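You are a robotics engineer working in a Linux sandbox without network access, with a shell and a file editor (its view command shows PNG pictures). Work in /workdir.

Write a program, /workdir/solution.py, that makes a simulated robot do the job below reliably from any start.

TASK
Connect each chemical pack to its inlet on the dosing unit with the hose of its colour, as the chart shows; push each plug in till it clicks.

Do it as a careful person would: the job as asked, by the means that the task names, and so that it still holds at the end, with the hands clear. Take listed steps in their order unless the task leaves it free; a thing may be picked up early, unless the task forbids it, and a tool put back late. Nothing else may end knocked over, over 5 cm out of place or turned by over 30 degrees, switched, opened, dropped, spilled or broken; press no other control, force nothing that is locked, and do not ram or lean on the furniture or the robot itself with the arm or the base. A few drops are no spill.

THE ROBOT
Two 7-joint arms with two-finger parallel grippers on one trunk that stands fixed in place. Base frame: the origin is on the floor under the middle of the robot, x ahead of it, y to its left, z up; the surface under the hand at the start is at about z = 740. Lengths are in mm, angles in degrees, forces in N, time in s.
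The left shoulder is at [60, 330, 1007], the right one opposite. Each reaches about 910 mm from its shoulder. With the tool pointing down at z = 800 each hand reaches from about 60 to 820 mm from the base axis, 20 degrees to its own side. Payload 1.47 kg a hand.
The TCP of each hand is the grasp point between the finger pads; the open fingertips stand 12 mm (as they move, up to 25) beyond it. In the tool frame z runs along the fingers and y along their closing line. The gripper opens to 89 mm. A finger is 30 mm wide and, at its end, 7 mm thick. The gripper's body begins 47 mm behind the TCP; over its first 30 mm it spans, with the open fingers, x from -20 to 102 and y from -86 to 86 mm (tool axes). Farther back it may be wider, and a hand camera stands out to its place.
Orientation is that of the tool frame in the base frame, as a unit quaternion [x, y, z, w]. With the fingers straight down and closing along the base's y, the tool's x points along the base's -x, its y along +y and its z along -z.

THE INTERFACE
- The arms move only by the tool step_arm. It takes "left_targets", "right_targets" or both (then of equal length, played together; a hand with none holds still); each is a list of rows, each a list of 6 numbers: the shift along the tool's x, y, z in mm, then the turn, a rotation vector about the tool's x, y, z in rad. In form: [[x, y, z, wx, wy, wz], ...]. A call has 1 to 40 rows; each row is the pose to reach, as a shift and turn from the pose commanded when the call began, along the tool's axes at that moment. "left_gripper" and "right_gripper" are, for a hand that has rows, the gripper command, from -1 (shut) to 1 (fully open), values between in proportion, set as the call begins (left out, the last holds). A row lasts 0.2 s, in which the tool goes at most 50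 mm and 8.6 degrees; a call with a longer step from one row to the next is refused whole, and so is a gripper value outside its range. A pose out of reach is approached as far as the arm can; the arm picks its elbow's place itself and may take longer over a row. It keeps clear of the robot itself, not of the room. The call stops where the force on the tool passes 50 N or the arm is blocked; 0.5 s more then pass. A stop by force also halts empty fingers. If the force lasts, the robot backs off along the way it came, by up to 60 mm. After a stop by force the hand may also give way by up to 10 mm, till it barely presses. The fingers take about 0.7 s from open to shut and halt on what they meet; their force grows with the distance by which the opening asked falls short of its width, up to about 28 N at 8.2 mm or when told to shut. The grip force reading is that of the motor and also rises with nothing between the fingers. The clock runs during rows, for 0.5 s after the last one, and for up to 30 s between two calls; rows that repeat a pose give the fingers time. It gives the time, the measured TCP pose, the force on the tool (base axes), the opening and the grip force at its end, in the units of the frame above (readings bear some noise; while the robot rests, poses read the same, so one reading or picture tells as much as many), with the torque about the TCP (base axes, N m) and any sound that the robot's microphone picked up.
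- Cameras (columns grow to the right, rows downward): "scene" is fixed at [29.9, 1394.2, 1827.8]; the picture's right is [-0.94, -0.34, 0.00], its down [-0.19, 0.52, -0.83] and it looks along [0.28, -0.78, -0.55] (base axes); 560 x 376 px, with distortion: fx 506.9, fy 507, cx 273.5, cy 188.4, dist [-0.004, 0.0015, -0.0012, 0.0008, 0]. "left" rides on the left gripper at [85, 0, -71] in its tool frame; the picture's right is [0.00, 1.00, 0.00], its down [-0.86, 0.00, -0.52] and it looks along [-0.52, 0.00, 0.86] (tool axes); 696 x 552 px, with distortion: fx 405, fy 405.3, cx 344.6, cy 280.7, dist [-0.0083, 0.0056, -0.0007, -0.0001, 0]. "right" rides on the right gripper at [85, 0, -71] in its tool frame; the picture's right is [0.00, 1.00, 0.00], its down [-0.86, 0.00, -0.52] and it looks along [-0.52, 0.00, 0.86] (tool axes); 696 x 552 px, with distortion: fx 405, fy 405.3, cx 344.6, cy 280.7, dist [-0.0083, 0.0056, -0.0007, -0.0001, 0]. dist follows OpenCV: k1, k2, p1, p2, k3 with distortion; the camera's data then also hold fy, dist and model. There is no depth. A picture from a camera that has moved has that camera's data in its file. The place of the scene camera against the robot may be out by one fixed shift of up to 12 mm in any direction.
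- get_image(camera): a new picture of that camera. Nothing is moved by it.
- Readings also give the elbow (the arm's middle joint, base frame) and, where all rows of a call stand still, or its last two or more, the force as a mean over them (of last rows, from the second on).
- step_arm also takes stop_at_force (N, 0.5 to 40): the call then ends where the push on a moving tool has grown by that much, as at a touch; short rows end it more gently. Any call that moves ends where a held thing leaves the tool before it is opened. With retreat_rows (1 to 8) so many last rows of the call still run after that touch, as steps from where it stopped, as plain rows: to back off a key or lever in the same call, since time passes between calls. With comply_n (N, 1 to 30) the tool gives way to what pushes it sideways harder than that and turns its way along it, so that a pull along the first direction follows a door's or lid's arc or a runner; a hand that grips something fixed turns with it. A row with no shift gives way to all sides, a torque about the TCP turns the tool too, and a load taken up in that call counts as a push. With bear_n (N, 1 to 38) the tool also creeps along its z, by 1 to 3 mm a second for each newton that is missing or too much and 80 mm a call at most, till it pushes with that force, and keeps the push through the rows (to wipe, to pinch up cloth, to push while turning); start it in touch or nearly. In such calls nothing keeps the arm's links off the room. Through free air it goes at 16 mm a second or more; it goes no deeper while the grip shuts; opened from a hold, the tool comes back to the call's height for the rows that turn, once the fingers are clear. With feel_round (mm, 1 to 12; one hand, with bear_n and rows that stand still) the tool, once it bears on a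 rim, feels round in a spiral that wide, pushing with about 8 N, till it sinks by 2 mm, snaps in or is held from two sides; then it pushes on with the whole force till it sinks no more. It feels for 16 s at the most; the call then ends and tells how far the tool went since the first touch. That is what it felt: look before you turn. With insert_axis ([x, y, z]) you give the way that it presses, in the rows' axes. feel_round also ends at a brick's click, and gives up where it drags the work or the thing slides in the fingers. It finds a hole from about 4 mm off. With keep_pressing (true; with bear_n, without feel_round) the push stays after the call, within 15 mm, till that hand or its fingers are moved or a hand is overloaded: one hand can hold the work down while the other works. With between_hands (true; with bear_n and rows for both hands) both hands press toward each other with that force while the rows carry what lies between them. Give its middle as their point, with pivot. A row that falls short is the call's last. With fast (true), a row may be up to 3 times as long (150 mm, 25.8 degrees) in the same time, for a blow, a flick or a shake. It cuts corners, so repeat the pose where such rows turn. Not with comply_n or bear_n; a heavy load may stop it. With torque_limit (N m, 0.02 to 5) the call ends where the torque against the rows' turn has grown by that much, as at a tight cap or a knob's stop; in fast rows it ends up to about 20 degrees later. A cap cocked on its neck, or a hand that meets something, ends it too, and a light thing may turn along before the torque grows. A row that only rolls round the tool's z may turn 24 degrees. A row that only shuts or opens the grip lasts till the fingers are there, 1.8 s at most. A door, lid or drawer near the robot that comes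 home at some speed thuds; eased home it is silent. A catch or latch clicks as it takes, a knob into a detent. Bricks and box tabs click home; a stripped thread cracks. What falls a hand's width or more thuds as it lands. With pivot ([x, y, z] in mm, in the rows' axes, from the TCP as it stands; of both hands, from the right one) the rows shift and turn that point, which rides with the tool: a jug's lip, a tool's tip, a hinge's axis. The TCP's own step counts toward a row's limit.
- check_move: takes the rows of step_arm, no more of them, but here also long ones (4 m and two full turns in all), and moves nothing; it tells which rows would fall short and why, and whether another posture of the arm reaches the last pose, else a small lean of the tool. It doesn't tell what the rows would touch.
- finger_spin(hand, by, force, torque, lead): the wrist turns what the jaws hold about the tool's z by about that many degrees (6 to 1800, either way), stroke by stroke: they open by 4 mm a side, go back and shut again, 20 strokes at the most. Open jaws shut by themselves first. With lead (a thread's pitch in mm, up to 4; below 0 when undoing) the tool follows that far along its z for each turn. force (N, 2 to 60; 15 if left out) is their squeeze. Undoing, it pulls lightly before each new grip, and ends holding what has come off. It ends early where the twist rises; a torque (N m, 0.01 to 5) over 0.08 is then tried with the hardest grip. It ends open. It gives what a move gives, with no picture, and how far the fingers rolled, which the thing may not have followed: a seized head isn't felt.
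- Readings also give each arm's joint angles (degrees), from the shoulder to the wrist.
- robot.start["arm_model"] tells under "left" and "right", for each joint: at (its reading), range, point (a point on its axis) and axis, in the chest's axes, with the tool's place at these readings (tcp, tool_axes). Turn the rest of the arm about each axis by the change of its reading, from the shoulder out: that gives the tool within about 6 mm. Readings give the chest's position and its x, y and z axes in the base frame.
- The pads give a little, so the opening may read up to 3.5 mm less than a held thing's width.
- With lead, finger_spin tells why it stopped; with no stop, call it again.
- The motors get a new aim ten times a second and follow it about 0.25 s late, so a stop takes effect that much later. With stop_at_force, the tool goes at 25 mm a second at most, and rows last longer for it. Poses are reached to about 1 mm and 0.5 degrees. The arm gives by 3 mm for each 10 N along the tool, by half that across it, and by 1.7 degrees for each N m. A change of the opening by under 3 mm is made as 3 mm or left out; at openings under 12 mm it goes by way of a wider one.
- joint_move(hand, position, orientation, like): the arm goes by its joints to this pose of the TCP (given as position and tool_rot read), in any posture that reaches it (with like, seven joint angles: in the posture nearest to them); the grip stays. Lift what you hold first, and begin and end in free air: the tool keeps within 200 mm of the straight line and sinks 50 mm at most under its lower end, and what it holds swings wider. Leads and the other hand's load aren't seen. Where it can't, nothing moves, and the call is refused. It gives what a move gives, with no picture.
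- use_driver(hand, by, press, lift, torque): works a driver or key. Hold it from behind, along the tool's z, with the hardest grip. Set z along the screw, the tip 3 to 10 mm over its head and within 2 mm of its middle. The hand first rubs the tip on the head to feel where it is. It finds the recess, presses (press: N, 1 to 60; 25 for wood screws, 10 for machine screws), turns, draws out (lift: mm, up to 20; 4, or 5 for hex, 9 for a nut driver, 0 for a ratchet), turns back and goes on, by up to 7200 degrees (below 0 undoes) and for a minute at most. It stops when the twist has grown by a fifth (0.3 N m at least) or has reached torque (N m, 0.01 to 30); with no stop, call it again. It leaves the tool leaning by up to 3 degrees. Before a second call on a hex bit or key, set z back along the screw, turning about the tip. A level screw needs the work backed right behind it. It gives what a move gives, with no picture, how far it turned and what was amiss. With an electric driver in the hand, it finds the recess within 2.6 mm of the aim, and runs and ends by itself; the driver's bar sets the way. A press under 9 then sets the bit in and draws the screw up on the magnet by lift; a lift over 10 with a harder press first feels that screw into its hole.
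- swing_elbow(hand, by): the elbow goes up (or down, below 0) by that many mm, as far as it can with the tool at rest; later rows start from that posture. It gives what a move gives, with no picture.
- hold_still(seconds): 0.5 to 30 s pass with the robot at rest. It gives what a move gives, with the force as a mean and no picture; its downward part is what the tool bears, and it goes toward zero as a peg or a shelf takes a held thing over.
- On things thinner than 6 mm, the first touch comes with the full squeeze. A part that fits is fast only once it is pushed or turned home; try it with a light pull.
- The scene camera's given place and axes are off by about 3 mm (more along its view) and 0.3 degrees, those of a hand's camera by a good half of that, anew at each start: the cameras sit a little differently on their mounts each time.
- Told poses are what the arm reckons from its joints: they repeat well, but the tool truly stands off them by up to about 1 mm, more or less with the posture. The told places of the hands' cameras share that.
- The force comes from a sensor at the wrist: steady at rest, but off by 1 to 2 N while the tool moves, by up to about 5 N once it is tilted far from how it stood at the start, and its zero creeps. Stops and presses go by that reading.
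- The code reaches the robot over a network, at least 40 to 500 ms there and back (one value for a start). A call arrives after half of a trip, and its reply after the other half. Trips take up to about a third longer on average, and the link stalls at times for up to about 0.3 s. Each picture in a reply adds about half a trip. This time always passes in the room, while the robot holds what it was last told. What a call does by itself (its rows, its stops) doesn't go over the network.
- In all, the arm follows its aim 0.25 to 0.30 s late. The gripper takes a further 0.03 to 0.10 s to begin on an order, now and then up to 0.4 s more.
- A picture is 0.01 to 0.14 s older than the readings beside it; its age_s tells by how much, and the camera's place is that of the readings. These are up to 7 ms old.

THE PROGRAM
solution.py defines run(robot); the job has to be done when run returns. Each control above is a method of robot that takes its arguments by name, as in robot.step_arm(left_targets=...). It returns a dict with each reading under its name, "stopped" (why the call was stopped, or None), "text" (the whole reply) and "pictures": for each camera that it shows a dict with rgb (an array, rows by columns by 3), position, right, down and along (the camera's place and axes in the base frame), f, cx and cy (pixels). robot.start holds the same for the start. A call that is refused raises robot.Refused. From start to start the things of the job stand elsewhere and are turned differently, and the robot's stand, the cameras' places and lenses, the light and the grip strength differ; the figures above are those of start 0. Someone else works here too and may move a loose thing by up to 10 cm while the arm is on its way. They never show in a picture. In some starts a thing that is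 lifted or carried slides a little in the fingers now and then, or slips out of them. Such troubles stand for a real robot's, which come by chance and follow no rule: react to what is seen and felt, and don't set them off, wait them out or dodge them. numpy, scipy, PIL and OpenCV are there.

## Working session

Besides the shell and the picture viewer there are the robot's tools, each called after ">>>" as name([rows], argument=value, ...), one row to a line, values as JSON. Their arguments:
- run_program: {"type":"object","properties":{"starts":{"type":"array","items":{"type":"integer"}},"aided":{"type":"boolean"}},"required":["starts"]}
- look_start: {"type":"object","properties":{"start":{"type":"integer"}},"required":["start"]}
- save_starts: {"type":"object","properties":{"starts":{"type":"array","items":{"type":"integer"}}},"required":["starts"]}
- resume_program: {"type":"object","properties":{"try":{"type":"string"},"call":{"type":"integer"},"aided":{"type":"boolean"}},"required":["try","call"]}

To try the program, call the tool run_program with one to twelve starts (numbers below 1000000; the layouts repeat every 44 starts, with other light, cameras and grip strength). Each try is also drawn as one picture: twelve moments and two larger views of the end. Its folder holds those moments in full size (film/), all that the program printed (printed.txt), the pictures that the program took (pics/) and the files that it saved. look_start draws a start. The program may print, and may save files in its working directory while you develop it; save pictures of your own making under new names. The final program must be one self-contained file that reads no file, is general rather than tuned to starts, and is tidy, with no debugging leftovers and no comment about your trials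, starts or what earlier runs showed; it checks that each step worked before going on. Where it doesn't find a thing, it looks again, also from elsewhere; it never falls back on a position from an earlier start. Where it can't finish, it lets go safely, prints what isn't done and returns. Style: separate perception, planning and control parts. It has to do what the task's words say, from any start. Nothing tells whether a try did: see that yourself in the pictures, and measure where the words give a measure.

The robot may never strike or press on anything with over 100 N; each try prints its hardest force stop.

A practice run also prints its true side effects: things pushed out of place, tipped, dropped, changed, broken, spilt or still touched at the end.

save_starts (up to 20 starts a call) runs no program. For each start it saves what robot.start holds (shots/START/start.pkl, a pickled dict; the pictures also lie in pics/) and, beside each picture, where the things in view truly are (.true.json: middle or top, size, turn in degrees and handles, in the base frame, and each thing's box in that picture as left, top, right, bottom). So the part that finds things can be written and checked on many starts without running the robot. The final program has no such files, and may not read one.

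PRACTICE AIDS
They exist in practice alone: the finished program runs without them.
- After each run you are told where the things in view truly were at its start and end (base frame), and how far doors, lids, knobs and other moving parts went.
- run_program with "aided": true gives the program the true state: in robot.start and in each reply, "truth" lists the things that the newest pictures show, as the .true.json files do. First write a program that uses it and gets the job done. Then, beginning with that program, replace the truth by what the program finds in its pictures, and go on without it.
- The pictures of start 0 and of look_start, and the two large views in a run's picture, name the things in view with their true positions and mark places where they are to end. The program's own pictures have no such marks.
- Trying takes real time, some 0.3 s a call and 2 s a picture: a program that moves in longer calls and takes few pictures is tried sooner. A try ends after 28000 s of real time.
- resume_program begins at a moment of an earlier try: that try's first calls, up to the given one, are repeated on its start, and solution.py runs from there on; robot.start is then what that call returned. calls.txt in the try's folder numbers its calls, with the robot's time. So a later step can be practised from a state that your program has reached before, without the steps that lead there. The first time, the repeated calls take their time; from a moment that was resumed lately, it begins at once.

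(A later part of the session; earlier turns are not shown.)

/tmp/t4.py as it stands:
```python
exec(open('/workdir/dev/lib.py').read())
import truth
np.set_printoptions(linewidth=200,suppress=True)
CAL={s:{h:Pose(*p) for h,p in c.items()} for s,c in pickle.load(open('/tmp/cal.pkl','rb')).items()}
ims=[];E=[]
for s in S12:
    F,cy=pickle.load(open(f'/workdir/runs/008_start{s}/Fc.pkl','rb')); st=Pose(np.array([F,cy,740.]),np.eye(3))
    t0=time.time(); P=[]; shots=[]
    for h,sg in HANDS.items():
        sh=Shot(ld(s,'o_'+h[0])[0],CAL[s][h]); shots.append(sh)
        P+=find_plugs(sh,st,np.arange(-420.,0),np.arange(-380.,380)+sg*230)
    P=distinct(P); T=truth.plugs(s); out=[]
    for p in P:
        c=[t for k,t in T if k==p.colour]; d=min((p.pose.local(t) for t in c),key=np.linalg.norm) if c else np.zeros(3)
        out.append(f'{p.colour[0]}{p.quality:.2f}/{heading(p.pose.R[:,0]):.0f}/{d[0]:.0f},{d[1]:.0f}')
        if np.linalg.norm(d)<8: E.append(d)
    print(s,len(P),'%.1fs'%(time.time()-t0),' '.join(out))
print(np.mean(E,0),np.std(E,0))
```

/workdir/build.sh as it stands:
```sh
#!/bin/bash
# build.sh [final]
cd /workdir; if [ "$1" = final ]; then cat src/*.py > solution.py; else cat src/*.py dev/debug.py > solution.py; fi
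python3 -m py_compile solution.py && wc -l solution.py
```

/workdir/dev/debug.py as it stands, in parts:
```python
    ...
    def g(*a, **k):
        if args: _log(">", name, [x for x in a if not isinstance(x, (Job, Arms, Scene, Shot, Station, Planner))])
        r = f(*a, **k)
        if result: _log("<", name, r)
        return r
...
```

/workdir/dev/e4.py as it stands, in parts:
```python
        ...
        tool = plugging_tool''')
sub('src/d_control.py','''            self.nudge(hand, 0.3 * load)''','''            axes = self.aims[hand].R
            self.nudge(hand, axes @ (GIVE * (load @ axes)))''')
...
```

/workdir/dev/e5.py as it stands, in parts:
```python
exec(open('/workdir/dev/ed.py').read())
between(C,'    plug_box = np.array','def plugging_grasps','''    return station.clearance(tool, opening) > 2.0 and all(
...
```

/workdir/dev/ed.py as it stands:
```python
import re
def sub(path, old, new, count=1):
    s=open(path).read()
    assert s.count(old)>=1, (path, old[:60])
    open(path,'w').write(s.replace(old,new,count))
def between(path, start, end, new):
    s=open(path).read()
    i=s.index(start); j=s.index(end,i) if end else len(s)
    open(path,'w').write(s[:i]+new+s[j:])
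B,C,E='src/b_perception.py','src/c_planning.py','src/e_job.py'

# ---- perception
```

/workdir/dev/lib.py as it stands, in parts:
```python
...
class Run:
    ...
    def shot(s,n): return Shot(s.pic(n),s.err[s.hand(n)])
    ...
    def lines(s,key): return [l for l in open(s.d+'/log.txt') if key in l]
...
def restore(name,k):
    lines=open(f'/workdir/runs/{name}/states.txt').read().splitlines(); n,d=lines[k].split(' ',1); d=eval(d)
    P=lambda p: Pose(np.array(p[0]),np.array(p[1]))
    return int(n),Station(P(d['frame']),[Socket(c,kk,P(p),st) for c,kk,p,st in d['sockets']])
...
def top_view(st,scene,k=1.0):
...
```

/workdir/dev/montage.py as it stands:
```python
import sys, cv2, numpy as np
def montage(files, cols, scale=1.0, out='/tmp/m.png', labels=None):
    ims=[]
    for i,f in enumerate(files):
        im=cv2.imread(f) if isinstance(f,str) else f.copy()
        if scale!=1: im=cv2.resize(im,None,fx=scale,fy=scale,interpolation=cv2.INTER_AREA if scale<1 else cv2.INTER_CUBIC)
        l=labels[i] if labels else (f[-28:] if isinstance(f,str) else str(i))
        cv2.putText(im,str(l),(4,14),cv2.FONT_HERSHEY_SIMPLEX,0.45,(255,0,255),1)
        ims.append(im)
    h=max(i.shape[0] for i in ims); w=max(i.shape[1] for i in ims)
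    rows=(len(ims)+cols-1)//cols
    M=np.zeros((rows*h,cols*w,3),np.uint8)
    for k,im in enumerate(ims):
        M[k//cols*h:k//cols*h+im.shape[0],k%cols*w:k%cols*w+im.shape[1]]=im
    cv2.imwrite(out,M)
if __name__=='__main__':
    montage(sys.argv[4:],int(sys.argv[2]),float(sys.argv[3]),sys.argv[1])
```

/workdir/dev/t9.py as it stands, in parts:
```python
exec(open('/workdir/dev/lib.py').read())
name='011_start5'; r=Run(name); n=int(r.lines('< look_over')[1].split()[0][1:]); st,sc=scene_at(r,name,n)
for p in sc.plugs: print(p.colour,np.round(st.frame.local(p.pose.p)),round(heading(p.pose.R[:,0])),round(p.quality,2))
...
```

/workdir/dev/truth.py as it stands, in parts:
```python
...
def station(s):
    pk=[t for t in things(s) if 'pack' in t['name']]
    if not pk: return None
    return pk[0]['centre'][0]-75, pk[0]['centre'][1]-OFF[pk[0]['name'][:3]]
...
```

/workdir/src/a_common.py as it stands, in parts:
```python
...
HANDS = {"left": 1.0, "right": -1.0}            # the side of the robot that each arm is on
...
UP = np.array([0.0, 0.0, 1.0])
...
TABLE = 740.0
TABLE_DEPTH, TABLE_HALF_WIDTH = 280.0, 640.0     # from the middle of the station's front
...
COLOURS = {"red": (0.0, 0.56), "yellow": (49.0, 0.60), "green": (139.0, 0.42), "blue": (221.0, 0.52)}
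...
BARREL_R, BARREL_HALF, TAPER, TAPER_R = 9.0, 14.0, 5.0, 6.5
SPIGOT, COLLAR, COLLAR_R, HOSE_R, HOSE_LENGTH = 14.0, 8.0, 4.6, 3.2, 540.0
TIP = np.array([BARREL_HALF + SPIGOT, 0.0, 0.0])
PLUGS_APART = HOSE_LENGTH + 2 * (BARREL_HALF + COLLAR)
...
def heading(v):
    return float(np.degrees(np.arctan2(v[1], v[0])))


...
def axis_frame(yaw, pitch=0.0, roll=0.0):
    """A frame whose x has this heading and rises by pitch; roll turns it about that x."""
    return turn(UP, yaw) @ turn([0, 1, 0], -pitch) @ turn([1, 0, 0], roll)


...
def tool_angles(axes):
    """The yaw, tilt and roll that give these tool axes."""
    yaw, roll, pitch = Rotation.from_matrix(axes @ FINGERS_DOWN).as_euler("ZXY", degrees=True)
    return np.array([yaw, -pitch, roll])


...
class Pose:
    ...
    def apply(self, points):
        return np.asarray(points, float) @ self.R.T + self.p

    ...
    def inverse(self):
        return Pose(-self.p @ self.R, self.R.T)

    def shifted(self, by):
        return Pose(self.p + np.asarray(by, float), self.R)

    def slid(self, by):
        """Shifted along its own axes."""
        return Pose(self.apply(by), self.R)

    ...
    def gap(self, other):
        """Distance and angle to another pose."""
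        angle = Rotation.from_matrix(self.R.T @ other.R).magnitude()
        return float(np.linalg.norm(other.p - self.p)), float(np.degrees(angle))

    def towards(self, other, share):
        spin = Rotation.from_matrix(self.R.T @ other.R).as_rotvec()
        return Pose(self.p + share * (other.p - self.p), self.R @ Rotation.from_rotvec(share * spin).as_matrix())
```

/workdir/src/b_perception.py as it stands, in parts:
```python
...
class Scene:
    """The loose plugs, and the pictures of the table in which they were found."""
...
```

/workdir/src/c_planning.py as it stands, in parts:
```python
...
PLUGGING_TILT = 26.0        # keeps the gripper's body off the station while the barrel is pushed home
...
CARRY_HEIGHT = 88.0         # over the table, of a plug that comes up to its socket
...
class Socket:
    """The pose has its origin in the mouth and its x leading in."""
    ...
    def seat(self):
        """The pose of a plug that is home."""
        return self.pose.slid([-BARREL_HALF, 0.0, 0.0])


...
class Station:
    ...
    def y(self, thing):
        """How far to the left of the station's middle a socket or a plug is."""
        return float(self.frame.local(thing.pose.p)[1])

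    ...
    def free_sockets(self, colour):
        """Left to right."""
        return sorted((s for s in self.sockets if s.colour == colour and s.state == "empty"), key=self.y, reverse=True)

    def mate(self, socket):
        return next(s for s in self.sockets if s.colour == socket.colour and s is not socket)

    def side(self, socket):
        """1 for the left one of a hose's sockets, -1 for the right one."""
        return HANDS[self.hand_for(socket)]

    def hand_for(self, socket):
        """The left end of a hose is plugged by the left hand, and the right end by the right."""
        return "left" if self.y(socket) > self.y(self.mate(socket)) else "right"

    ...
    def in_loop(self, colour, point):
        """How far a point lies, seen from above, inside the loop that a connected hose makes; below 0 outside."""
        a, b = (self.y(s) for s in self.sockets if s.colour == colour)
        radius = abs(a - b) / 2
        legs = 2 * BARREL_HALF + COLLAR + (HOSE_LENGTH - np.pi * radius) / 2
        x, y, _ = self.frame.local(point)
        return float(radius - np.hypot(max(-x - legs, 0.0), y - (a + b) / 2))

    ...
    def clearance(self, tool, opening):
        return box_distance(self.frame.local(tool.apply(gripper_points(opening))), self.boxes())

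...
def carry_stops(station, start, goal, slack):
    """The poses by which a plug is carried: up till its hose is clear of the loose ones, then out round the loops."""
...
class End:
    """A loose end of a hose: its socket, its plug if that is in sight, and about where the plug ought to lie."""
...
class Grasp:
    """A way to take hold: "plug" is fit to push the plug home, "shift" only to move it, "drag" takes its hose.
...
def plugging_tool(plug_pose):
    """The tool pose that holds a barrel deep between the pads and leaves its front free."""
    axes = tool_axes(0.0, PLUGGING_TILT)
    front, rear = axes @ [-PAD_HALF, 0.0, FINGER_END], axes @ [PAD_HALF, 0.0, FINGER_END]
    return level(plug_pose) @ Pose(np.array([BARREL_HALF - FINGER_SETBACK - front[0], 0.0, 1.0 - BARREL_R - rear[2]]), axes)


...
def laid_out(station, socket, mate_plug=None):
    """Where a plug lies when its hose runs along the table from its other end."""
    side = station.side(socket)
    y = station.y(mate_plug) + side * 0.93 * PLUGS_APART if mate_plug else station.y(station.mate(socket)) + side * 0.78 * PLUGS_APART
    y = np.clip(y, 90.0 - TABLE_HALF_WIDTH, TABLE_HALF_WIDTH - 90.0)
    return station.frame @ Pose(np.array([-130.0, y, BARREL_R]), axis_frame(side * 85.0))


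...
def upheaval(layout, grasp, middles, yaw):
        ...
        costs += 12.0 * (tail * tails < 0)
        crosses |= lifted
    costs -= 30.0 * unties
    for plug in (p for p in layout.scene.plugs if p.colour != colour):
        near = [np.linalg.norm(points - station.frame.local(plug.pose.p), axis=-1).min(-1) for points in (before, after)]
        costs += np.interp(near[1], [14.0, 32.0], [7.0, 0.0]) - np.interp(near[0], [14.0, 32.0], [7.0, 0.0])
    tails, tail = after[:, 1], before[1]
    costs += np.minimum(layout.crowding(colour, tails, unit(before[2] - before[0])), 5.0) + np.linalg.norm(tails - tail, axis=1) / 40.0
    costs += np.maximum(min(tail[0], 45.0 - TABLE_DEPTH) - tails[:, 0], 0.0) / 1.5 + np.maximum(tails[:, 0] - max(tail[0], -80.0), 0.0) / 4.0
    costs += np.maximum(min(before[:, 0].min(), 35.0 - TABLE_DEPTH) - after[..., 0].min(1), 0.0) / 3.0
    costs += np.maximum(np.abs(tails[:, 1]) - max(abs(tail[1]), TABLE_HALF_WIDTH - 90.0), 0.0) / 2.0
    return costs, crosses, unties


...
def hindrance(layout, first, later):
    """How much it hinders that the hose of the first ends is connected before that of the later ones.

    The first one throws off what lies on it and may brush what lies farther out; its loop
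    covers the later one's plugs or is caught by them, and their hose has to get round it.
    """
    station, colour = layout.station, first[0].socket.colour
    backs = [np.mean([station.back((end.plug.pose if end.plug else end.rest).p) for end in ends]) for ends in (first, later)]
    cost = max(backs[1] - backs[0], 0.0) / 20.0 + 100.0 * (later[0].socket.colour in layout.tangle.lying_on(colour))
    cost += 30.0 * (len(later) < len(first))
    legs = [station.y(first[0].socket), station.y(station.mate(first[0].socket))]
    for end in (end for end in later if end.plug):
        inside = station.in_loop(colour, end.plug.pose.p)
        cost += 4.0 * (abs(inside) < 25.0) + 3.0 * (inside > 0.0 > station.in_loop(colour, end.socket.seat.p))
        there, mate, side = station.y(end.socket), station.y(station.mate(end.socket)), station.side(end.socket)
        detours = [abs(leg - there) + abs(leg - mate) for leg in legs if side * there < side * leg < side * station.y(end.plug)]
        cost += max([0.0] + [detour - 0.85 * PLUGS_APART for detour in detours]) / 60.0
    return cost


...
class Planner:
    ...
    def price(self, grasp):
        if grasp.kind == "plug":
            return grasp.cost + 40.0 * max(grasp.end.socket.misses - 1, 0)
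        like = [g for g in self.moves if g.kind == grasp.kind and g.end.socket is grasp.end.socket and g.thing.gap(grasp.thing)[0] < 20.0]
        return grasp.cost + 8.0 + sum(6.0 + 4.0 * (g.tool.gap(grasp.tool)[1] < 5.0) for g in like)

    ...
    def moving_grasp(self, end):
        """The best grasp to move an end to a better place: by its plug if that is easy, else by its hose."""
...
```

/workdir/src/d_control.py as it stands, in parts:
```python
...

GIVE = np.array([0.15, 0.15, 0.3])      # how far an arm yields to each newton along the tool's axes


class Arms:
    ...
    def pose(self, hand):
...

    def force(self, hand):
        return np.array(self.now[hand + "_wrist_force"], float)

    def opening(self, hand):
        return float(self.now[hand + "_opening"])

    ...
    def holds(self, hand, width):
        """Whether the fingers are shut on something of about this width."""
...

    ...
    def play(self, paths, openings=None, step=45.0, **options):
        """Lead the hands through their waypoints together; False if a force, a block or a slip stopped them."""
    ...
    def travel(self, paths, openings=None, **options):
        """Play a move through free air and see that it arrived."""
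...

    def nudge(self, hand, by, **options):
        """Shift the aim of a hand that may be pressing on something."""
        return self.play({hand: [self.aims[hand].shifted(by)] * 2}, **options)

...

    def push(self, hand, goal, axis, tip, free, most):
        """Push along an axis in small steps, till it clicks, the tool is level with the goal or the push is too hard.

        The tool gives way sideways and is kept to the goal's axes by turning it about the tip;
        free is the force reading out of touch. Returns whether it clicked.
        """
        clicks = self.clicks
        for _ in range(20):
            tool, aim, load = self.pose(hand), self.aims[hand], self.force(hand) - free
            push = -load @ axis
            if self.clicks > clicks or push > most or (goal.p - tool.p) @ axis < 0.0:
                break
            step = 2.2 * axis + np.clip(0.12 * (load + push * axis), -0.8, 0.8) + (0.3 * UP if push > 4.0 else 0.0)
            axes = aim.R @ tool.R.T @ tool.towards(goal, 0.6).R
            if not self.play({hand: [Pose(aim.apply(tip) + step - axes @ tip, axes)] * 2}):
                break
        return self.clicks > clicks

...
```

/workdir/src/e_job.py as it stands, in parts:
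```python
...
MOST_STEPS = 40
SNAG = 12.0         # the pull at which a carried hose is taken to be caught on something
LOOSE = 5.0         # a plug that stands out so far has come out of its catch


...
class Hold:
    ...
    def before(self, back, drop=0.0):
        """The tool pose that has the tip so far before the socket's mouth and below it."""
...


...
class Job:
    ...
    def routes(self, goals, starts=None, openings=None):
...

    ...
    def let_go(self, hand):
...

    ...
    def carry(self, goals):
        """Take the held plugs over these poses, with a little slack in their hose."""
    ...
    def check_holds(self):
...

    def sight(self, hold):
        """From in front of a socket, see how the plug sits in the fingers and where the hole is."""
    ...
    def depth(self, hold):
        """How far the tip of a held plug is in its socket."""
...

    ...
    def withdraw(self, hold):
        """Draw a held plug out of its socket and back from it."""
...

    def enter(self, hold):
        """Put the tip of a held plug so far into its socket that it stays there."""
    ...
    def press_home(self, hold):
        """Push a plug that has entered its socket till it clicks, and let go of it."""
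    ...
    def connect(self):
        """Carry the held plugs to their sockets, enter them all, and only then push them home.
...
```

View /workdir/dev/m.png

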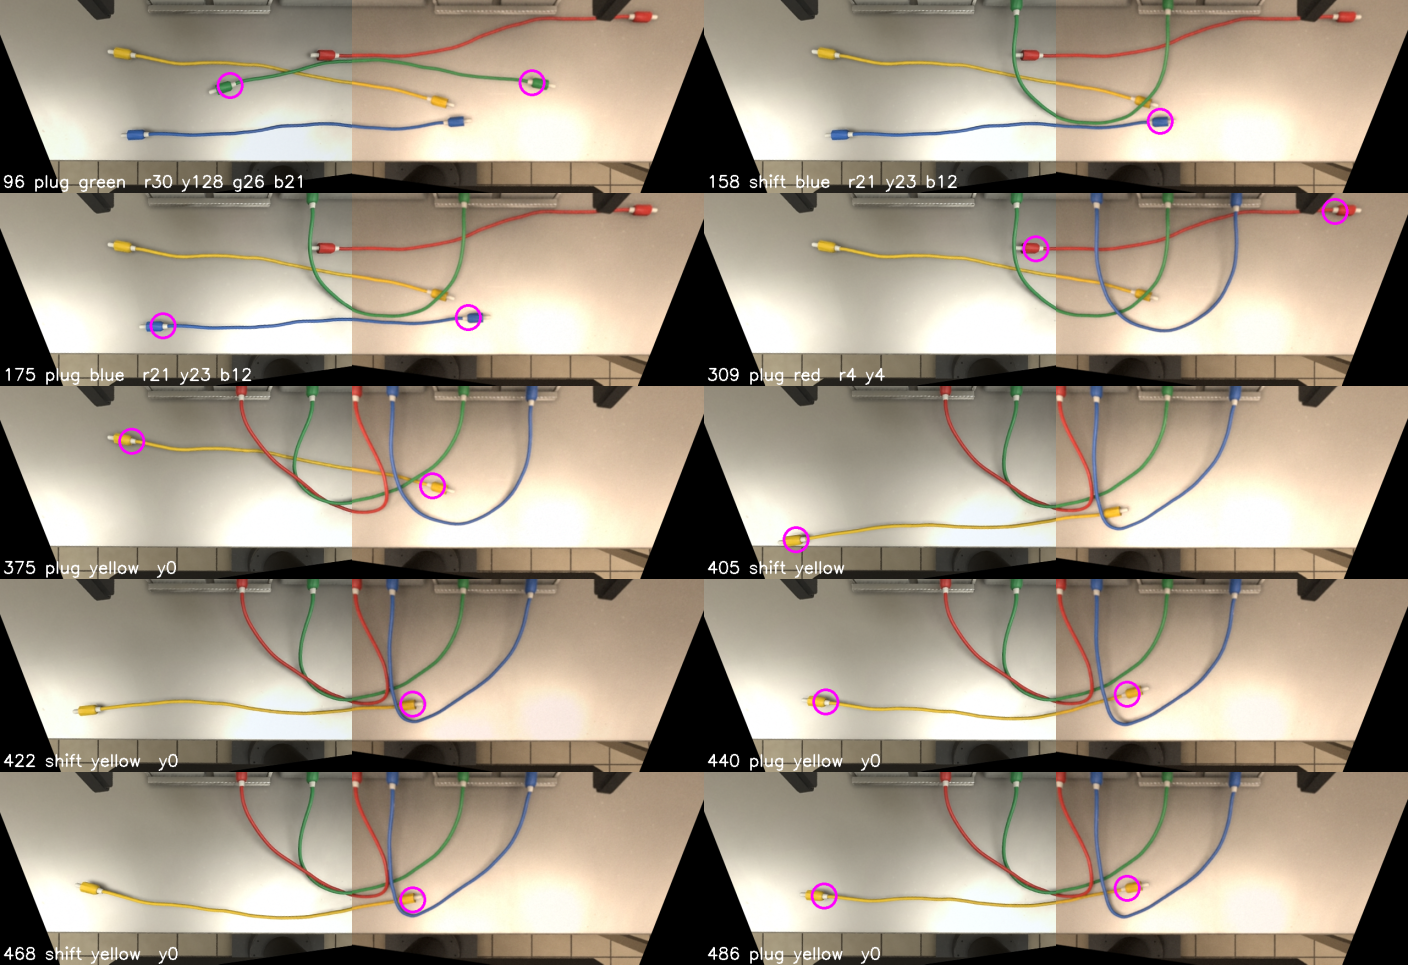

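```bash
cd /workdir && cat > dev/t13.py <<'E'
exec(open('/workdir/dev/lib.py').read())
import re,os
for d in sorted(sum((glob.glob('/workdir/runs/%s_*'%a) for a in sys.argv[1:]),[])):
    name=os.path.basename(d); L=open(d+'/log.txt').read().splitlines()
    ns=[int(l.split()[0]) for l in open(d+'/states.txt')]
    for i,l in enumerate(L):
        if '< next_grasps ((Grasp(plug' in l or '< next_grasps (Grasp(plug' in l:
            n=int(l.split()[0][1:]); _,st=restore(name,max(k for k,m in enumerate(ns) if m<n))
            txt=[]
            for m in re.finditer(r'Grasp\(plug (\w+) (\w+) P\(([-\d.]+) ([-\d.]+)',l):
                p=np.array([float(m[3]),float(m[4])+13*HANDS[m[2]],750.]); s=next(s for s in st.sockets if s.colour==m[1] and st.hand_for(s)==m[2])
                for c in COLOURS:
                    if not st.free_sockets(c) and st.in_loop(c,p)>-10:
                        legs=[st.y(q) for q in st.sockets if q.colour==c]; side=st.side(s)
                        hook=min(side*y for y in legs)-side*st.y(s)
                        txt.append('%s-%s in %s(%.0f) hook %.0f'%(m[1],m[2][0],c,st.in_loop(c,p),hook))
            rest=[]
            for x in L[i+1:]:
                if 'look_over' in x: break
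                if 'TROUBLE' in x or 'HEARD' in x: rest.append(x[:50])
            j=next((j for j in range(i,len(L)) if '> connect' in L[j] or (j>i and 'look_over' in L[j])),None)
            Fs=[np.linalg.norm([float(v) for v in re.search(r'F \[(.*?)\]',x)[1].split()]) for x in L[j:j+9] if ' F [' in x and '   . ' in x] if j else []
            if txt or rest: print(name,n,txt,'Fmax %.1f'%max(Fs+[0]),rest[:1])
E
python3 dev/t13.py 011 012
```

```text
011_start1 227 ['yellow-r in blue(46) hook 120'] Fmax 1.4 []
011_start2 182 ['green-r in blue(57) hook -114'] Fmax 0.9 []
011_start2 242 ['yellow-r in green(36) hook -60', 'yellow-r in blue(65) hook 120'] Fmax 1.1 []
011_start21 348 ['red-r in blue(44) hook 60'] Fmax 2.1 []
011_start28 249 ['blue-r in green(34) hook -405'] Fmax 1.8 []
011_start28 460 ['yellow-r in green(49) hook -60', 'yellow-r in blue(63) hook 120'] Fmax 1.7 []
011_start5 140 ['red-r in blue(65) hook 60'] Fmax 1.8 []
011_start5 259 ['green-r in blue(99) hook -114'] Fmax 1.3 []
011_start6 263 ['green-r in blue(75) hook -115'] Fmax 1.5 []
011_start6 326 ['yellow-r in blue(40) hook 120'] Fmax 1.7 []
011_start9 121 ['green-r in blue(105) hook -114'] Fmax 2.5 []
012_start10 215 ['yellow-r in blue(84) hook 120'] Fmax 1.2 []
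012_start10 293 ['green-l in red(41) hook -120', 'green-l in yellow(122) hook -61'] Fmax 0.9 []
012_start12 142 ['yellow-r in blue(31) hook 120'] Fmax 8.6 ['#159 TROUBLE a move through the air was stopped']
012_start12 174 ['red-r in blue(91) hook 60'] Fmax 1.4 []
012_start12 298 ['green-l in yellow(31) hook -59'] Fmax 1.7 []
012_start13 237 ['green-r in blue(52) hook -115'] Fmax 0.9 []
012_start13 299 ['yellow-r in green(39) hook -60', 'yellow-r in blue(69) hook 120'] Fmax 1.2 ['#322 TROUBLE the yellow plug has slid too far in t']
012_start13 336 ['yellow-r in green(49) hook -60', 'yellow-r in blue(59) hook 120'] Fmax 1.3 []
012_start17 134 ['green-l in yellow(47) hook -60'] Fmax 1.1 []
012_start21 296 ['red-r in blue(51) hook 60'] Fmax 2.4 []
012_start21 375 ['yellow-r in blue(70) hook 120'] Fmax 2.1 []
012_start23 201 ['red-l in yellow(24) hook -176'] Fmax 0.9 ['#224 TROUBLE the red plug has slid too far in the ']
012_start23 366 ['red-l in yellow(24) hook -175', 'red-r in blue(32) hook 60'] Fmax 1.2 []
012_start28 309 ['red-l in green(39) hook -410'] Fmax 1.7 []
012_start28 375 ['yellow-r in green(6) hook -60', 'yellow-r in blue(52) hook 120'] Fmax 8.3 ['#392 TROUBLE a move through the air was stopped']
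012_start28 440 ['yellow-r in green(-4) hook -60', 'yellow-r in blue(21) hook 120'] Fmax 8.2 ['#457 TROUBLE a move through the air was stopped']
012_start28 486 ['yellow-r in green(-5) hook -60', 'yellow-r in blue(18) hook 120'] Fmax 7.7 ['#503 TROUBLE a move through the air was stopped']
012_start28 516 ['yellow-r in green(-4) hook -60', 'yellow-r in blue(3) hook 120'] Fmax 0.9 []
012_start29 261 ['red-l in yellow(142) hook -175'] Fmax 0.8 []
012_start29 324 ['green-r in blue(94) hook -115'] Fmax 0.9 ['#347 TROUBLE the green plug has slid too far in th']
012_start29 361 ['green-r in blue(100) hook -115'] Fmax 1.1 []
012_start5 117 ['yellow-l in red(58) hook -344'] Fmax 1.1 []
012_start5 256 ['green-r in blue(96) hook -114'] Fmax 1.7 []
```

```bash
cd /workdir && python3 - <<'E'
exec(open('/workdir/dev/lib.py').read())
ims=[]
for name,n in (('012_start10',215),('011_start2',242),('012_start12',142),('011_start1',227)):
    r=Run(name); _,st=restore(name,0)
    ns=[int(l.split()[0][1:]) for l in r.lines('< look_over')]
    for m in [n]+[k for k in ns if k>n][:1]:
        im,px=top_view(st,Scene([],[r.shot(m-1),r.shot(m)])); cv2.putText(im,'%s %d'%(name,m),(5,340),0,1.0,(255,255,255),2)
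        ims.append(cv2.resize(im,None,fx=.55,fy=.55,interpolation=cv2.INTER_AREA))
    if len(ims)%2: ims.append(ims[0]*0)
cv2.imwrite('/workdir/dev/m.png',np.vstack([np.hstack(ims[i:i+2]) for i in range(0,len(ims),2)]))
E
```

```text
(no output)
```

View /workdir/dev/m.png

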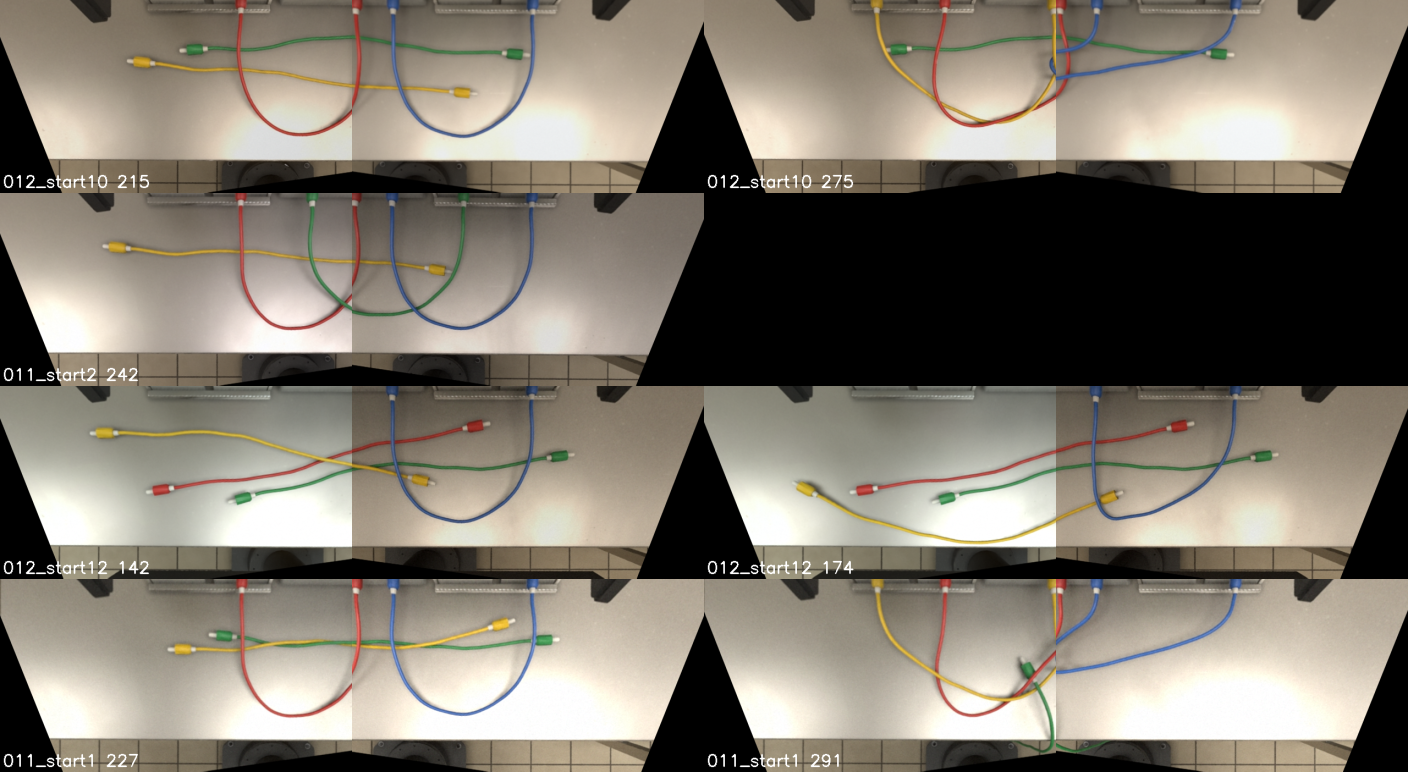

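```bash
cd /workdir && rm -rf dev/src_v4 && cp -r src dev/src_v4 && cat > dev/e6.py <<'EOF'
exec(open('/workdir/dev/ed.py').read())
D='src/d_control.py'
sub(D,'''GIVE = np.array([0.15, 0.15, 0.3])      # how far an arm yields to each newton along the tool's axes
''','''# How far an arm that holds a plug yields to each newton, in the axes of the socket: it sags as it pushes.
GIVE = np.array([[0.6, 0.0, 0.28], [0.0, 0.1, 0.0], [0.28, 0.0, 0.42]])
''')
between(D,'    def push(self',None,'''    def push(self, hand, goal, axes, tip, free, most):
        """Push along a socket's axis in small steps, till it clicks, the tool is level with the goal or the push is too hard.

        Loads across the axis would wedge the plug: they are given way to before the push grows. The tool is
        kept to the goal's axes by turning it about the tip; free is the force reading out of touch.
        Returns whether it clicked.
        """
        clicks = self.clicks
        for _ in range(30):
            tool, aim, load = self.pose(hand), self.aims[hand], (self.force(hand) - free) @ axes
            if self.clicks > clicks or -load[0] > most or (goal.p - tool.p) @ axes[:, 0] < 0.0:
                break
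            harder = np.interp(np.linalg.norm(load[1:]), [2.5, 6.0], [3.5, 0.0])
            step = axes @ GIVE @ [harder, *np.clip(0.7 * load[1:], -5.0, 5.0)]
            turned = aim.R @ tool.R.T @ tool.towards(goal, 0.6).R
            if not self.play({hand: [Pose(aim.apply(tip) + step - turned @ tip, turned)] * 2}):
                break
        return self.clicks > clicks

    def unload(self, hand, axes, free):
        """Ease off a push on a socket with these axes."""
        for _ in range(4):
            load = (self.force(hand) - free) @ axes
            if np.linalg.norm(load) < 4.0:
                return
            self.nudge(hand, axes @ GIVE @ (0.7 * load))
''')
sub(D,'''    def nudge(self''','''    def retrace(self, paths):
        """Go back along paths that the hands are somewhere on."""
        rows = self.rows(paths, 45.0)[1:]
        reached = min(range(len(rows)), key=lambda k: sum(rows[k][hand].gap(self.pose(hand))[0] for hand in paths))
        self.travel({hand: [row[hand] for row in rows[max(reached - 1, 0)::-1]] for hand in paths}, stop_at_force=SNAG)

    def nudge(self''')
sub(D,'''GIVE = np''','''GIVE = np''')
sub(D,'''# How far an arm that holds''','''SNAG = 12.0         # the pull at which a carried hose is taken to be caught on something

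# How far an arm that holds''')
sub(E,'''SNAG = 12.0         # the pull at which a carried hose is taken to be caught on something
''','')
EOF
python3 dev/e6.py; grep -n "Planner\|planner" src/e_job.py | head -20
```

```text
38:        self.station = self.planner = None
125:                self.planner = Planner(self.station)
176:            grasp = self.planner.best(g for g in options(self.station, scene, end) if g.hand == hand) or grasp
182:                grasp = self.planner.best(g for g in options(self.station, scene, end) if g.hand == hand)
195:        found = self.planner.best(g for g in dragging_grasps(self.station, scene, grasp.end, stretches) if g.hand == grasp.hand)
232:        place = self.planner.place(end, grasp)
374:            place = self.planner.place(End(hold.socket, None, laid_out(self.station, hold.socket)))
439:        grasps = self.planner.next_grasps(self.look_over(again))
441:            self.planner.moves += grasps
467:        return self.planner is not None and all(socket.state == "clicked" for socket in self.station.sockets)
501:    elif job.planner is None:
```

```bash
cd /workdir && rm -rf src && cp -r dev/src_v4 src && python3 - <<'EOF'
s=open('dev/e6.py').read()
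i=s.index("sub(D,'''    def nudge(self''','''    def retrace"); j=s.index("sub(D,'''# How far an arm that holds'''")
s=s[:i]
s+='''
sub(E,"""    free: np.ndarray = None     # the force reading just before its tip touched
""","""    free: np.ndarray = None     # the force reading just before its tip touched
    trail: list = None          # the tool poses by which it was carried, while it can go back that way
""")
between(E,'    def carry(self','    def check_holds',"""    def carry(self, goals):
        \\"\\"\\"Take the held plugs over these poses, with a little slack in their hose.\\"\\"\\"
        stops = {hand: [hold.tool(pose) for pose in carry_stops(self.station, self.arms.aims[hand] @ hold.held, goals[hand],
                                                                24.0 / len(goals), hold.socket.snags)]
                 for hand, hold in self.holds.items()}
        paths = {hand: poses[:2] for hand, poses in stops.items()}
        for k in (2, 3):
            legs = self.routes({hand: poses[k] for hand, poses in stops.items()}, {hand: poses[k - 1] for hand, poses in stops.items()})
            paths = {hand: path + legs[hand] for hand, path in paths.items()}
        for hand, hold in self.holds.items():
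            hold.trail = paths[hand]
        try:
            self.arms.travel(paths, stop_at_force=SNAG)
        except Trouble:
            self.check_holds()
            for hold in self.holds.values():
                hold.socket.snags += 1
            raise

""")
sub(E,"""                if self.station.clearance(hold.before(-SPIGOT), 18) < -4.0 or tool_angles(hold.before(0.0).R)[1] > 45.0:
""","""                if (self.station.clearance(hold.before(-SPIGOT), 18) < -4.0 or tool_angles(hold.before(0.0).R)[1] > PLUGGING_TILT + 12.0
                        or self.arms.opening(hand) > 2 * BARREL_R + 0.4):
""")
sub(E,"hold.before(-depth), hold.socket.pose.R[:, 0], hold.held","hold.before(-depth), hold.socket.pose.R, hold.held")
sub(E,"self.arms.unload(hand, hold.free)","self.arms.unload(hand, socket.pose.R, hold.free)")
sub(E,"""                self.withdraw(hold)
                self.sight(hold)
            self.arms.travel""","""                self.withdraw(hold)
                self.sight(hold)
            self.arms.travel""")
between(E,'    def press_home(self','    def connect(self',"""    def press_home(self, hold):
        \\"\\"\\"Push a plug that has entered its socket till it clicks, and let go of it; one that sticks is entered anew.\\"\\"\\"
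        hand, socket = hold.hand, hold.socket
        others = Station(self.station.frame, [s if s is not socket else Socket(s.colour, s.kind, s.pose) for s in self.station.sockets])
        for attempt in range(3):
            if socket.state == "clicked" or not self.arms.holds(hand, 2 * BARREL_R):
                break
            if attempt:
                self.withdraw(hold)
                self.sight(hold)
                self.enter(hold)
            self.push(hold, SPIGOT + min(others.clearance(hold.before(-SPIGOT), 18), 3.0), 27.0)
        self.arms.unload(hand, socket.pose.R, hold.free)
        self.let_go(hand)
        for other in self.holds.values():
            other.trail = None

""")
between(E,'    def withdraw(self','    def enter(self',"""    def withdraw(self, hold):
        \\"\\"\\"Draw a held plug out of its socket and back from it.\\"\\"\\"
        if hold.free is not None:
            self.arms.unload(hold.hand, hold.socket.pose.R, hold.free)
        hold.socket.state = "empty"
        self.arms.travel({hold.hand: [self.arms.aims[hold.hand].shifted(-(self.depth(hold) + 45.0) * hold.socket.pose.R[:, 0])]},
                         step=4.0, stop_at_force=25.0)

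""")
sub(E,"""        if hold.socket.state != "clicked" and""","") if False else None
sub(E,"""        \\"\\"\\"Push a held plug so deep into its socket, with at most this force; return whether it got there or clicked.\\"\\"\\"
        if self.arms.push(""","""        \\"\\"\\"Push a held plug so deep into its socket, with at most this force; return whether it got there or clicked.\\"\\"\\"
        if hold.socket.state != "clicked" and self.arms.push(""")
sub(E,"self.arms.push(hold.hand, hold.before(-depth), hold.socket.pose.R, hold.held.apply(TIP), hold.free, most):","self.arms.push(\\n                hold.hand, hold.before(-depth), hold.socket.pose.R, hold.held.apply(TIP), hold.free, most):")
between(E,'        goals = {hand: hold.origin.slid','    # ----------------------------------------------------------------------- checking',"""        trails = {hand: hold.trail for hand, hold in self.holds.items()}
        if all(trails.values()):
            gaps = np.sum([[pose.gap(self.arms.pose(hand))[0] for pose in trail] for hand, trail in trails.items()], axis=0)
            self.arms.travel({hand: trail[max(gaps.argmin() - 1, 0)::-1] for hand, trail in trails.items()}, stop_at_force=SNAG)
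            return
        for hand, hold in self.holds.items():
            rest = laid_out(self.station, hold.socket)
            place = self.planner.place(End(hold.socket, None, rest))
            hold.held = plugging_tool(rest).inverse() @ rest
            self.carry({hand: place.pose if place else rest})

""")

# planning
sub(C,"""    presses: int = 0 ""","""    snags: int = 0              # how often its hose was caught on the way to it
    presses: int = 0 """)
between(C,'def carry_stops','def parking',"""def carry_stops(station, start, goal, slack, snags):
    \\"\\"\\"The poses by which a plug is carried: up till its hose is clear of the loose ones, then out round the loops.

    After each snag the way is another.
    \\"\\"\\"
    back, height = ((215.0, 190.0), (140.0, 130.0), (265.0, 130.0))[snags % 3]
    lifted = start.slid([-slack, 0.0, 0.0])
    yaws = [heading(station.frame.R.T @ pose.R[:, 0]) for pose in (start, goal)]
    near, far = (goal, start) if abs(yaws[0]) > abs(yaws[1]) else (start, goal)
    side = station.frame.local(far.towards(near, 0.3).p)[1]
    outside = station.frame @ Pose(np.array([-back, side, height]), axis_frame(0.62 * max(yaws, key=abs)))
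    return [start.towards(lifted, 0.25).shifted(25.0 * UP), Pose(np.r_[lifted.p[:2], TABLE + 130.0], start.R), outside,
            Pose(np.r_[goal.p[:2], TABLE + CARRY_HEIGHT], goal.R)]


""")
between(C,'    def in_loop(self','    def on_hose',"""    def in_loop(self, colour, points):
        \\"\\"\\"How far points lie, seen from above, inside the loop that a connected hose makes; below 0 outside.\\"\\"\\"
        a, b = (self.y(s) for s in self.sockets if s.colour == colour)
        radius = abs(a - b) / 2
        legs = 2 * BARREL_HALF + COLLAR + (HOSE_LENGTH - np.pi * radius) / 2
        local = self.frame.local(points)
        return radius - np.hypot(np.maximum(-local[..., 0] - legs, 0.0), local[..., 1] - (a + b) / 2)

    def snares(self, socket):
        \\"\\"\\"The colours of the loops that a plug must not lie in: on its way to this socket its hose would hook round them.\\"\\"\\"
        side = self.side(socket)
        return [colour for colour in COLOURS if all(side * (self.y(s) - self.y(socket)) > 0 for s in self.sockets if s.colour == colour)]

    def is_snared(self, end, colour):
        return end.plug is not None and colour in self.snares(end.socket) and self.in_loop(colour, end.plug.pose.p) > -12.0

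""")
sub(C,"""        ends.append(End(socket, plug, rest))
    return ends
""","""        ends.append(End(socket, plug, rest))
    for end, other in itertools.permutations(ends, 2):
        legs = [s for s in station.sockets if not station.free_sockets(s.colour) and station.is_snared(other, s.colour)]
        if legs:
            side = station.side(end.socket)
            y = side * min(max(side * station.y(s) for s in legs) + PLUGS_APART + 35.0, TABLE_HALF_WIDTH - 70.0)
            end.rest = Pose(station.frame.apply([-np.clip(station.back(other.plug.pose.p), 90.0, 160.0), y, BARREL_R]), end.rest.R)
    return ends
""")
sub(C,"""    \\"\\"\\"The ends of a hose that are not plugged yet, left to right.\\"\\"\\"
""","""    \\"\\"\\"The ends of a hose that are not plugged yet, left to right.

    A plug that is snared in a connected hose's loop is to be drawn out of it by the other end.
    \\"\\"\\"
""")
sub(C,"np.arange(-160.0, 161.0, 8.0)","np.r_[-260.0:-160.0:20.0, -160.0:160.0:8.0, 160.0:261.0:20.0]")
sub(C,"""    start, beyond = (station.frame.inverse() @ grasp.thing""","""    for snare in station.snares(end.socket):
        if station.free_sockets(snare) or not station.is_snared(end, snare):
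            fixed += 20.0 * (station.in_loop(snare, station.frame.apply(middles)) > -32.0)
    start, beyond = (station.frame.inverse() @ grasp.thing""")
between(C,"    legs = [station.y(first[0].socket)","    return cost",'''+"'''"+'''    for end in (end for end in later if end.plug):
        inside = station.in_loop(colour, end.plug.pose.p)
        cost += 4.0 * (abs(inside) < 25.0) + 3.0 * (inside > 0.0 > station.in_loop(colour, end.socket.seat.p))
        cost += 15.0 * station.is_snared(end, colour)
'''+"'''"+''')
sub(C,"""    The first one throws off what lies on it and may brush what lies farther out; its loop
    covers the later one's plugs or is caught by them, and their hose has to get round it.
""","""    The first one throws off what lies on it and may brush what lies farther out; its loop
    covers the later one's plugs or snares them.
""")
sub(C,"""        return min(steps, key=lambda step: step[0], default=(0.0, []))[1]""","""        step = min(steps, key=lambda step: step[0], default=(0.0, []))[1]
        grasp = step and step[0].kind == "plug" and self.making_way(step[0].end.socket.colour)
        return [grasp] if grasp else step""")
sub(C,"""    def next_grasps(self""","""    def making_way(self, colour):
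        \\"\\"\\"The move that takes a plug out of where the loop of this hose would snare it; None if there is no good one.\\"\\"\\"
        for end in (end for ends in self.layout.hoses for end in ends if self.station.is_snared(end, colour)):
            grasp = self.moving_grasp(end) if sum(g.end.socket is end.socket for g in self.moves) < 5 else None
            place = grasp and self.place(end, grasp)
            if place and self.station.in_loop(colour, place.pose.p) < -25.0 and self.price(grasp) + place.cost < 80.0:
                return grasp
        return None

    def next_grasps(self""")
'''
open('dev/e6.py','w').write(s)
EOF
python3 dev/e6.py && ./build.sh && diff dev/src_v4/e_job.py src/e_job.py | head -150
```

```text
2191 solution.py
19a20
>     trail: list = None          # the tool poses by which it was carried, while it can go back that way
260c261,262
<         stops = {hand: [hold.tool(pose) for pose in carry_stops(self.station, self.arms.aims[hand] @ hold.held, goals[hand], 24.0 / len(goals))]
---
>         stops = {hand: [hold.tool(pose) for pose in carry_stops(self.station, self.arms.aims[hand] @ hold.held, goals[hand],
>                                                                 24.0 / len(goals), hold.socket.snags)]
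262,263c264,265
<         paths = {hand: poses[:1] for hand, poses in stops.items()}
<         for k in (1, 2):
---
>         paths = {hand: poses[:2] for hand, poses in stops.items()}
>         for k in (2, 3):
266c268,276
<         self.arms.travel(paths, stop_at_force=SNAG)
---
>         for hand, hold in self.holds.items():
>             hold.trail = paths[hand]
>         try:
>             self.arms.travel(paths, stop_at_force=SNAG)
>         except Trouble:
>             self.check_holds()
>             for hold in self.holds.values():
>                 hold.socket.snags += 1
>             raise
283c293,294
<                 if self.station.clearance(hold.before(-SPIGOT), 18) < -4.0 or tool_angles(hold.before(0.0).R)[1] > 45.0:
---
>                 if (self.station.clearance(hold.before(-SPIGOT), 18) < -4.0 or tool_angles(hold.before(0.0).R)[1] > PLUGGING_TILT + 12.0
>                         or self.arms.opening(hand) > 2 * BARREL_R + 0.4):
294c305,306
<         if self.arms.push(hold.hand, hold.before(-depth), hold.socket.pose.R[:, 0], hold.held.apply(TIP), hold.free, most):
---
>         if hold.socket.state != "clicked" and self.arms.push(
>                 hold.hand, hold.before(-depth), hold.socket.pose.R, hold.held.apply(TIP), hold.free, most):
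299a312,313
>         if hold.free is not None:
>             self.arms.unload(hold.hand, hold.socket.pose.R, hold.free)
316c330
<                 self.arms.unload(hand, hold.free)
---
>                 self.arms.unload(hand, socket.pose.R, hold.free)
326,331c340,354
<         """Push a plug that has entered its socket till it clicks, and let go of it."""
<         if hold.socket.state != "clicked" and self.arms.holds(hold.hand, 2 * BARREL_R):
<             others = Station(self.station.frame, [s if s is not hold.socket else Socket(s.colour, s.kind, s.pose) for s in self.station.sockets])
<             self.push(hold, SPIGOT + min(others.clearance(hold.before(-SPIGOT), 18), 3.0), 30.0)
<         self.arms.unload(hold.hand, hold.free)
<         self.let_go(hold.hand)
---
>         """Push a plug that has entered its socket till it clicks, and let go of it; one that sticks is entered anew."""
>         hand, socket = hold.hand, hold.socket
>         others = Station(self.station.frame, [s if s is not socket else Socket(s.colour, s.kind, s.pose) for s in self.station.sockets])
>         for attempt in range(3):
>             if socket.state == "clicked" or not self.arms.holds(hand, 2 * BARREL_R):
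>                 break
>             if attempt:
>                 self.withdraw(hold)
>                 self.sight(hold)
>                 self.enter(hold)
>             self.push(hold, SPIGOT + min(others.clearance(hold.before(-SPIGOT), 18), 3.0), 27.0)
>         self.arms.unload(hand, socket.pose.R, hold.free)
>         self.let_go(hand)
>         for other in self.holds.values():
>             other.trail = None
372,379c395,404
<         goals = {hand: hold.origin.slid([-12.0, 0.0, 0.0]) for hand, hold in self.holds.items()}
<         if len(goals) == 1:
<             (hand, hold), = self.holds.items()
<             place = self.planner.place(End(hold.socket, None, laid_out(self.station, hold.socket)))
<             goals[hand] = place.pose if place else hold.origin
<         for hold in self.holds.values():
<             hold.held = plugging_tool(hold.origin).inverse() @ hold.origin
<         self.carry(goals)
---
>         trails = {hand: hold.trail for hand, hold in self.holds.items()}
>         if all(trails.values()):
>             gaps = np.sum([[pose.gap(self.arms.pose(hand))[0] for pose in trail] for hand, trail in trails.items()], axis=0)
>             self.arms.travel({hand: trail[max(gaps.argmin() - 1, 0)::-1] for hand, trail in trails.items()}, stop_at_force=SNAG)
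>             return
>         for hand, hold in self.holds.items():
>             rest = laid_out(self.station, hold.socket)
>             place = self.planner.place(End(hold.socket, None, rest))
>             hold.held = plugging_tool(rest).inverse() @ rest
>             self.carry({hand: place.pose if place else rest})
```

```bash
cd /workdir && cat > dev/resume.sh <<'E'
#!/bin/bash
# resume.sh RUN n : build with the state saved at call n
cd /workdir; ./build.sh >/dev/null
l=$(grep "^$2 " runs/$1/states.txt | tail -1); [ -z "$l" ] && { cut -d' ' -f1 runs/$1/states.txt | xargs; exit; }
echo "RESUME = ${l#* }" >> solution.py; echo -e "$3" >> solution.py; grep -E "^ *$2\b" runs/$1/calls.txt | cut -c1-100
E
chmod +x dev/resume.sh; for r in 17 23 13 28; do dev/resume.sh 012_start$r 0; done; python3 dev/t4.py 012_start28:4 012_start28:5 012_start28:8 012_start12:2 012_start12:3 012_start10:2 011_start2:1 011_start6:2
```

```text
21 35 52 69 130 187 204 221 283 348 371 393 414 420 423 426
21 38 56 117 134 197 235 298 322 342 362 425 429 432 435
21 38 55 63 77 94 156 171 232 295 333 407 431 452 474 499 523 538 543 546
21 38 57 74 91 154 171 237 260 282 303 370 402 418 436 465 482 513 567 572
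012_start28:4  rL:s10+11 bR:s9+2 [('plug', 'green', 'left'), ('plug', 'green', 'right')] 0.6 s
012_start28:5  yR:d22+9 bR:s8+2 [('plug', 'red', 'left'), ('plug', 'red', 'right')] 0.7 s
012_start28:8  yL:s8+6 [('shift', 'yellow', 'left')] 0.2 s
012_start12:2  [('plug', 'yellow', 'left'), ('plug', 'yellow', 'right')] 0.4 s
012_start12:3  rL:s8+7 yL:s8+6 gR:s8+4 [('shift', 'green', 'right')] 0.5 s
012_start10:2  rL:d26+9 [('drag', 'red', 'left')] 0.7 s
011_start2:1  gL:s11+9 [('shift', 'green', 'left')] 0.5 s
011_start6:2  yR:d29+23 [('drag', 'yellow', 'left')] 0.8 s
```

View /workdir/dev/m.png

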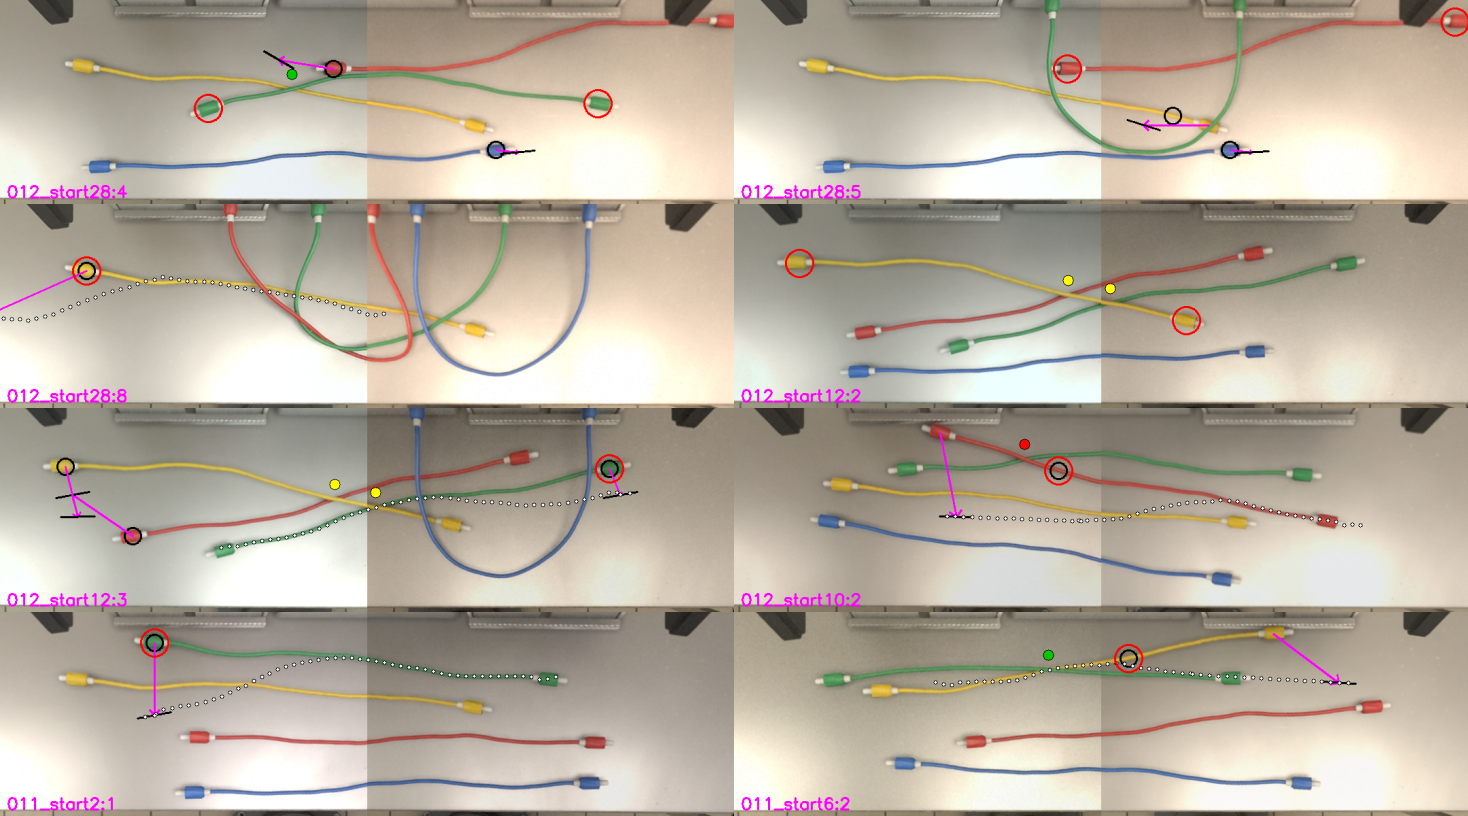

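```bash
cd /workdir && python3 - <<'EOF'
exec(open('/workdir/dev/ed.py').read())
sub(C,"""    costs += np.maximum(min(tail[0], 45.0""","""    for snare in station.snares(station.mate(end.socket)):
        costs += (4.0 if station.free_sockets(snare) else 25.0) * (station.in_loop(snare, station.frame.apply(tails)) > -25.0)
    costs += np.maximum(min(tail[0], 45.0""")
EOF
python3 dev/t4.py 012_start12:3 012_start28:9; dev/resume.sh 012_start17 283
```

```text
012_start12:3  rL:s8+10 yL:s8+7 gR:s8+4 [('shift', 'green', 'right')] 0.5 s
012_start28:9  yL:s8+8 yR:s10+25 [('shift', 'yellow', 'left')] 0.2 s
283 497.6 s step_arm
```

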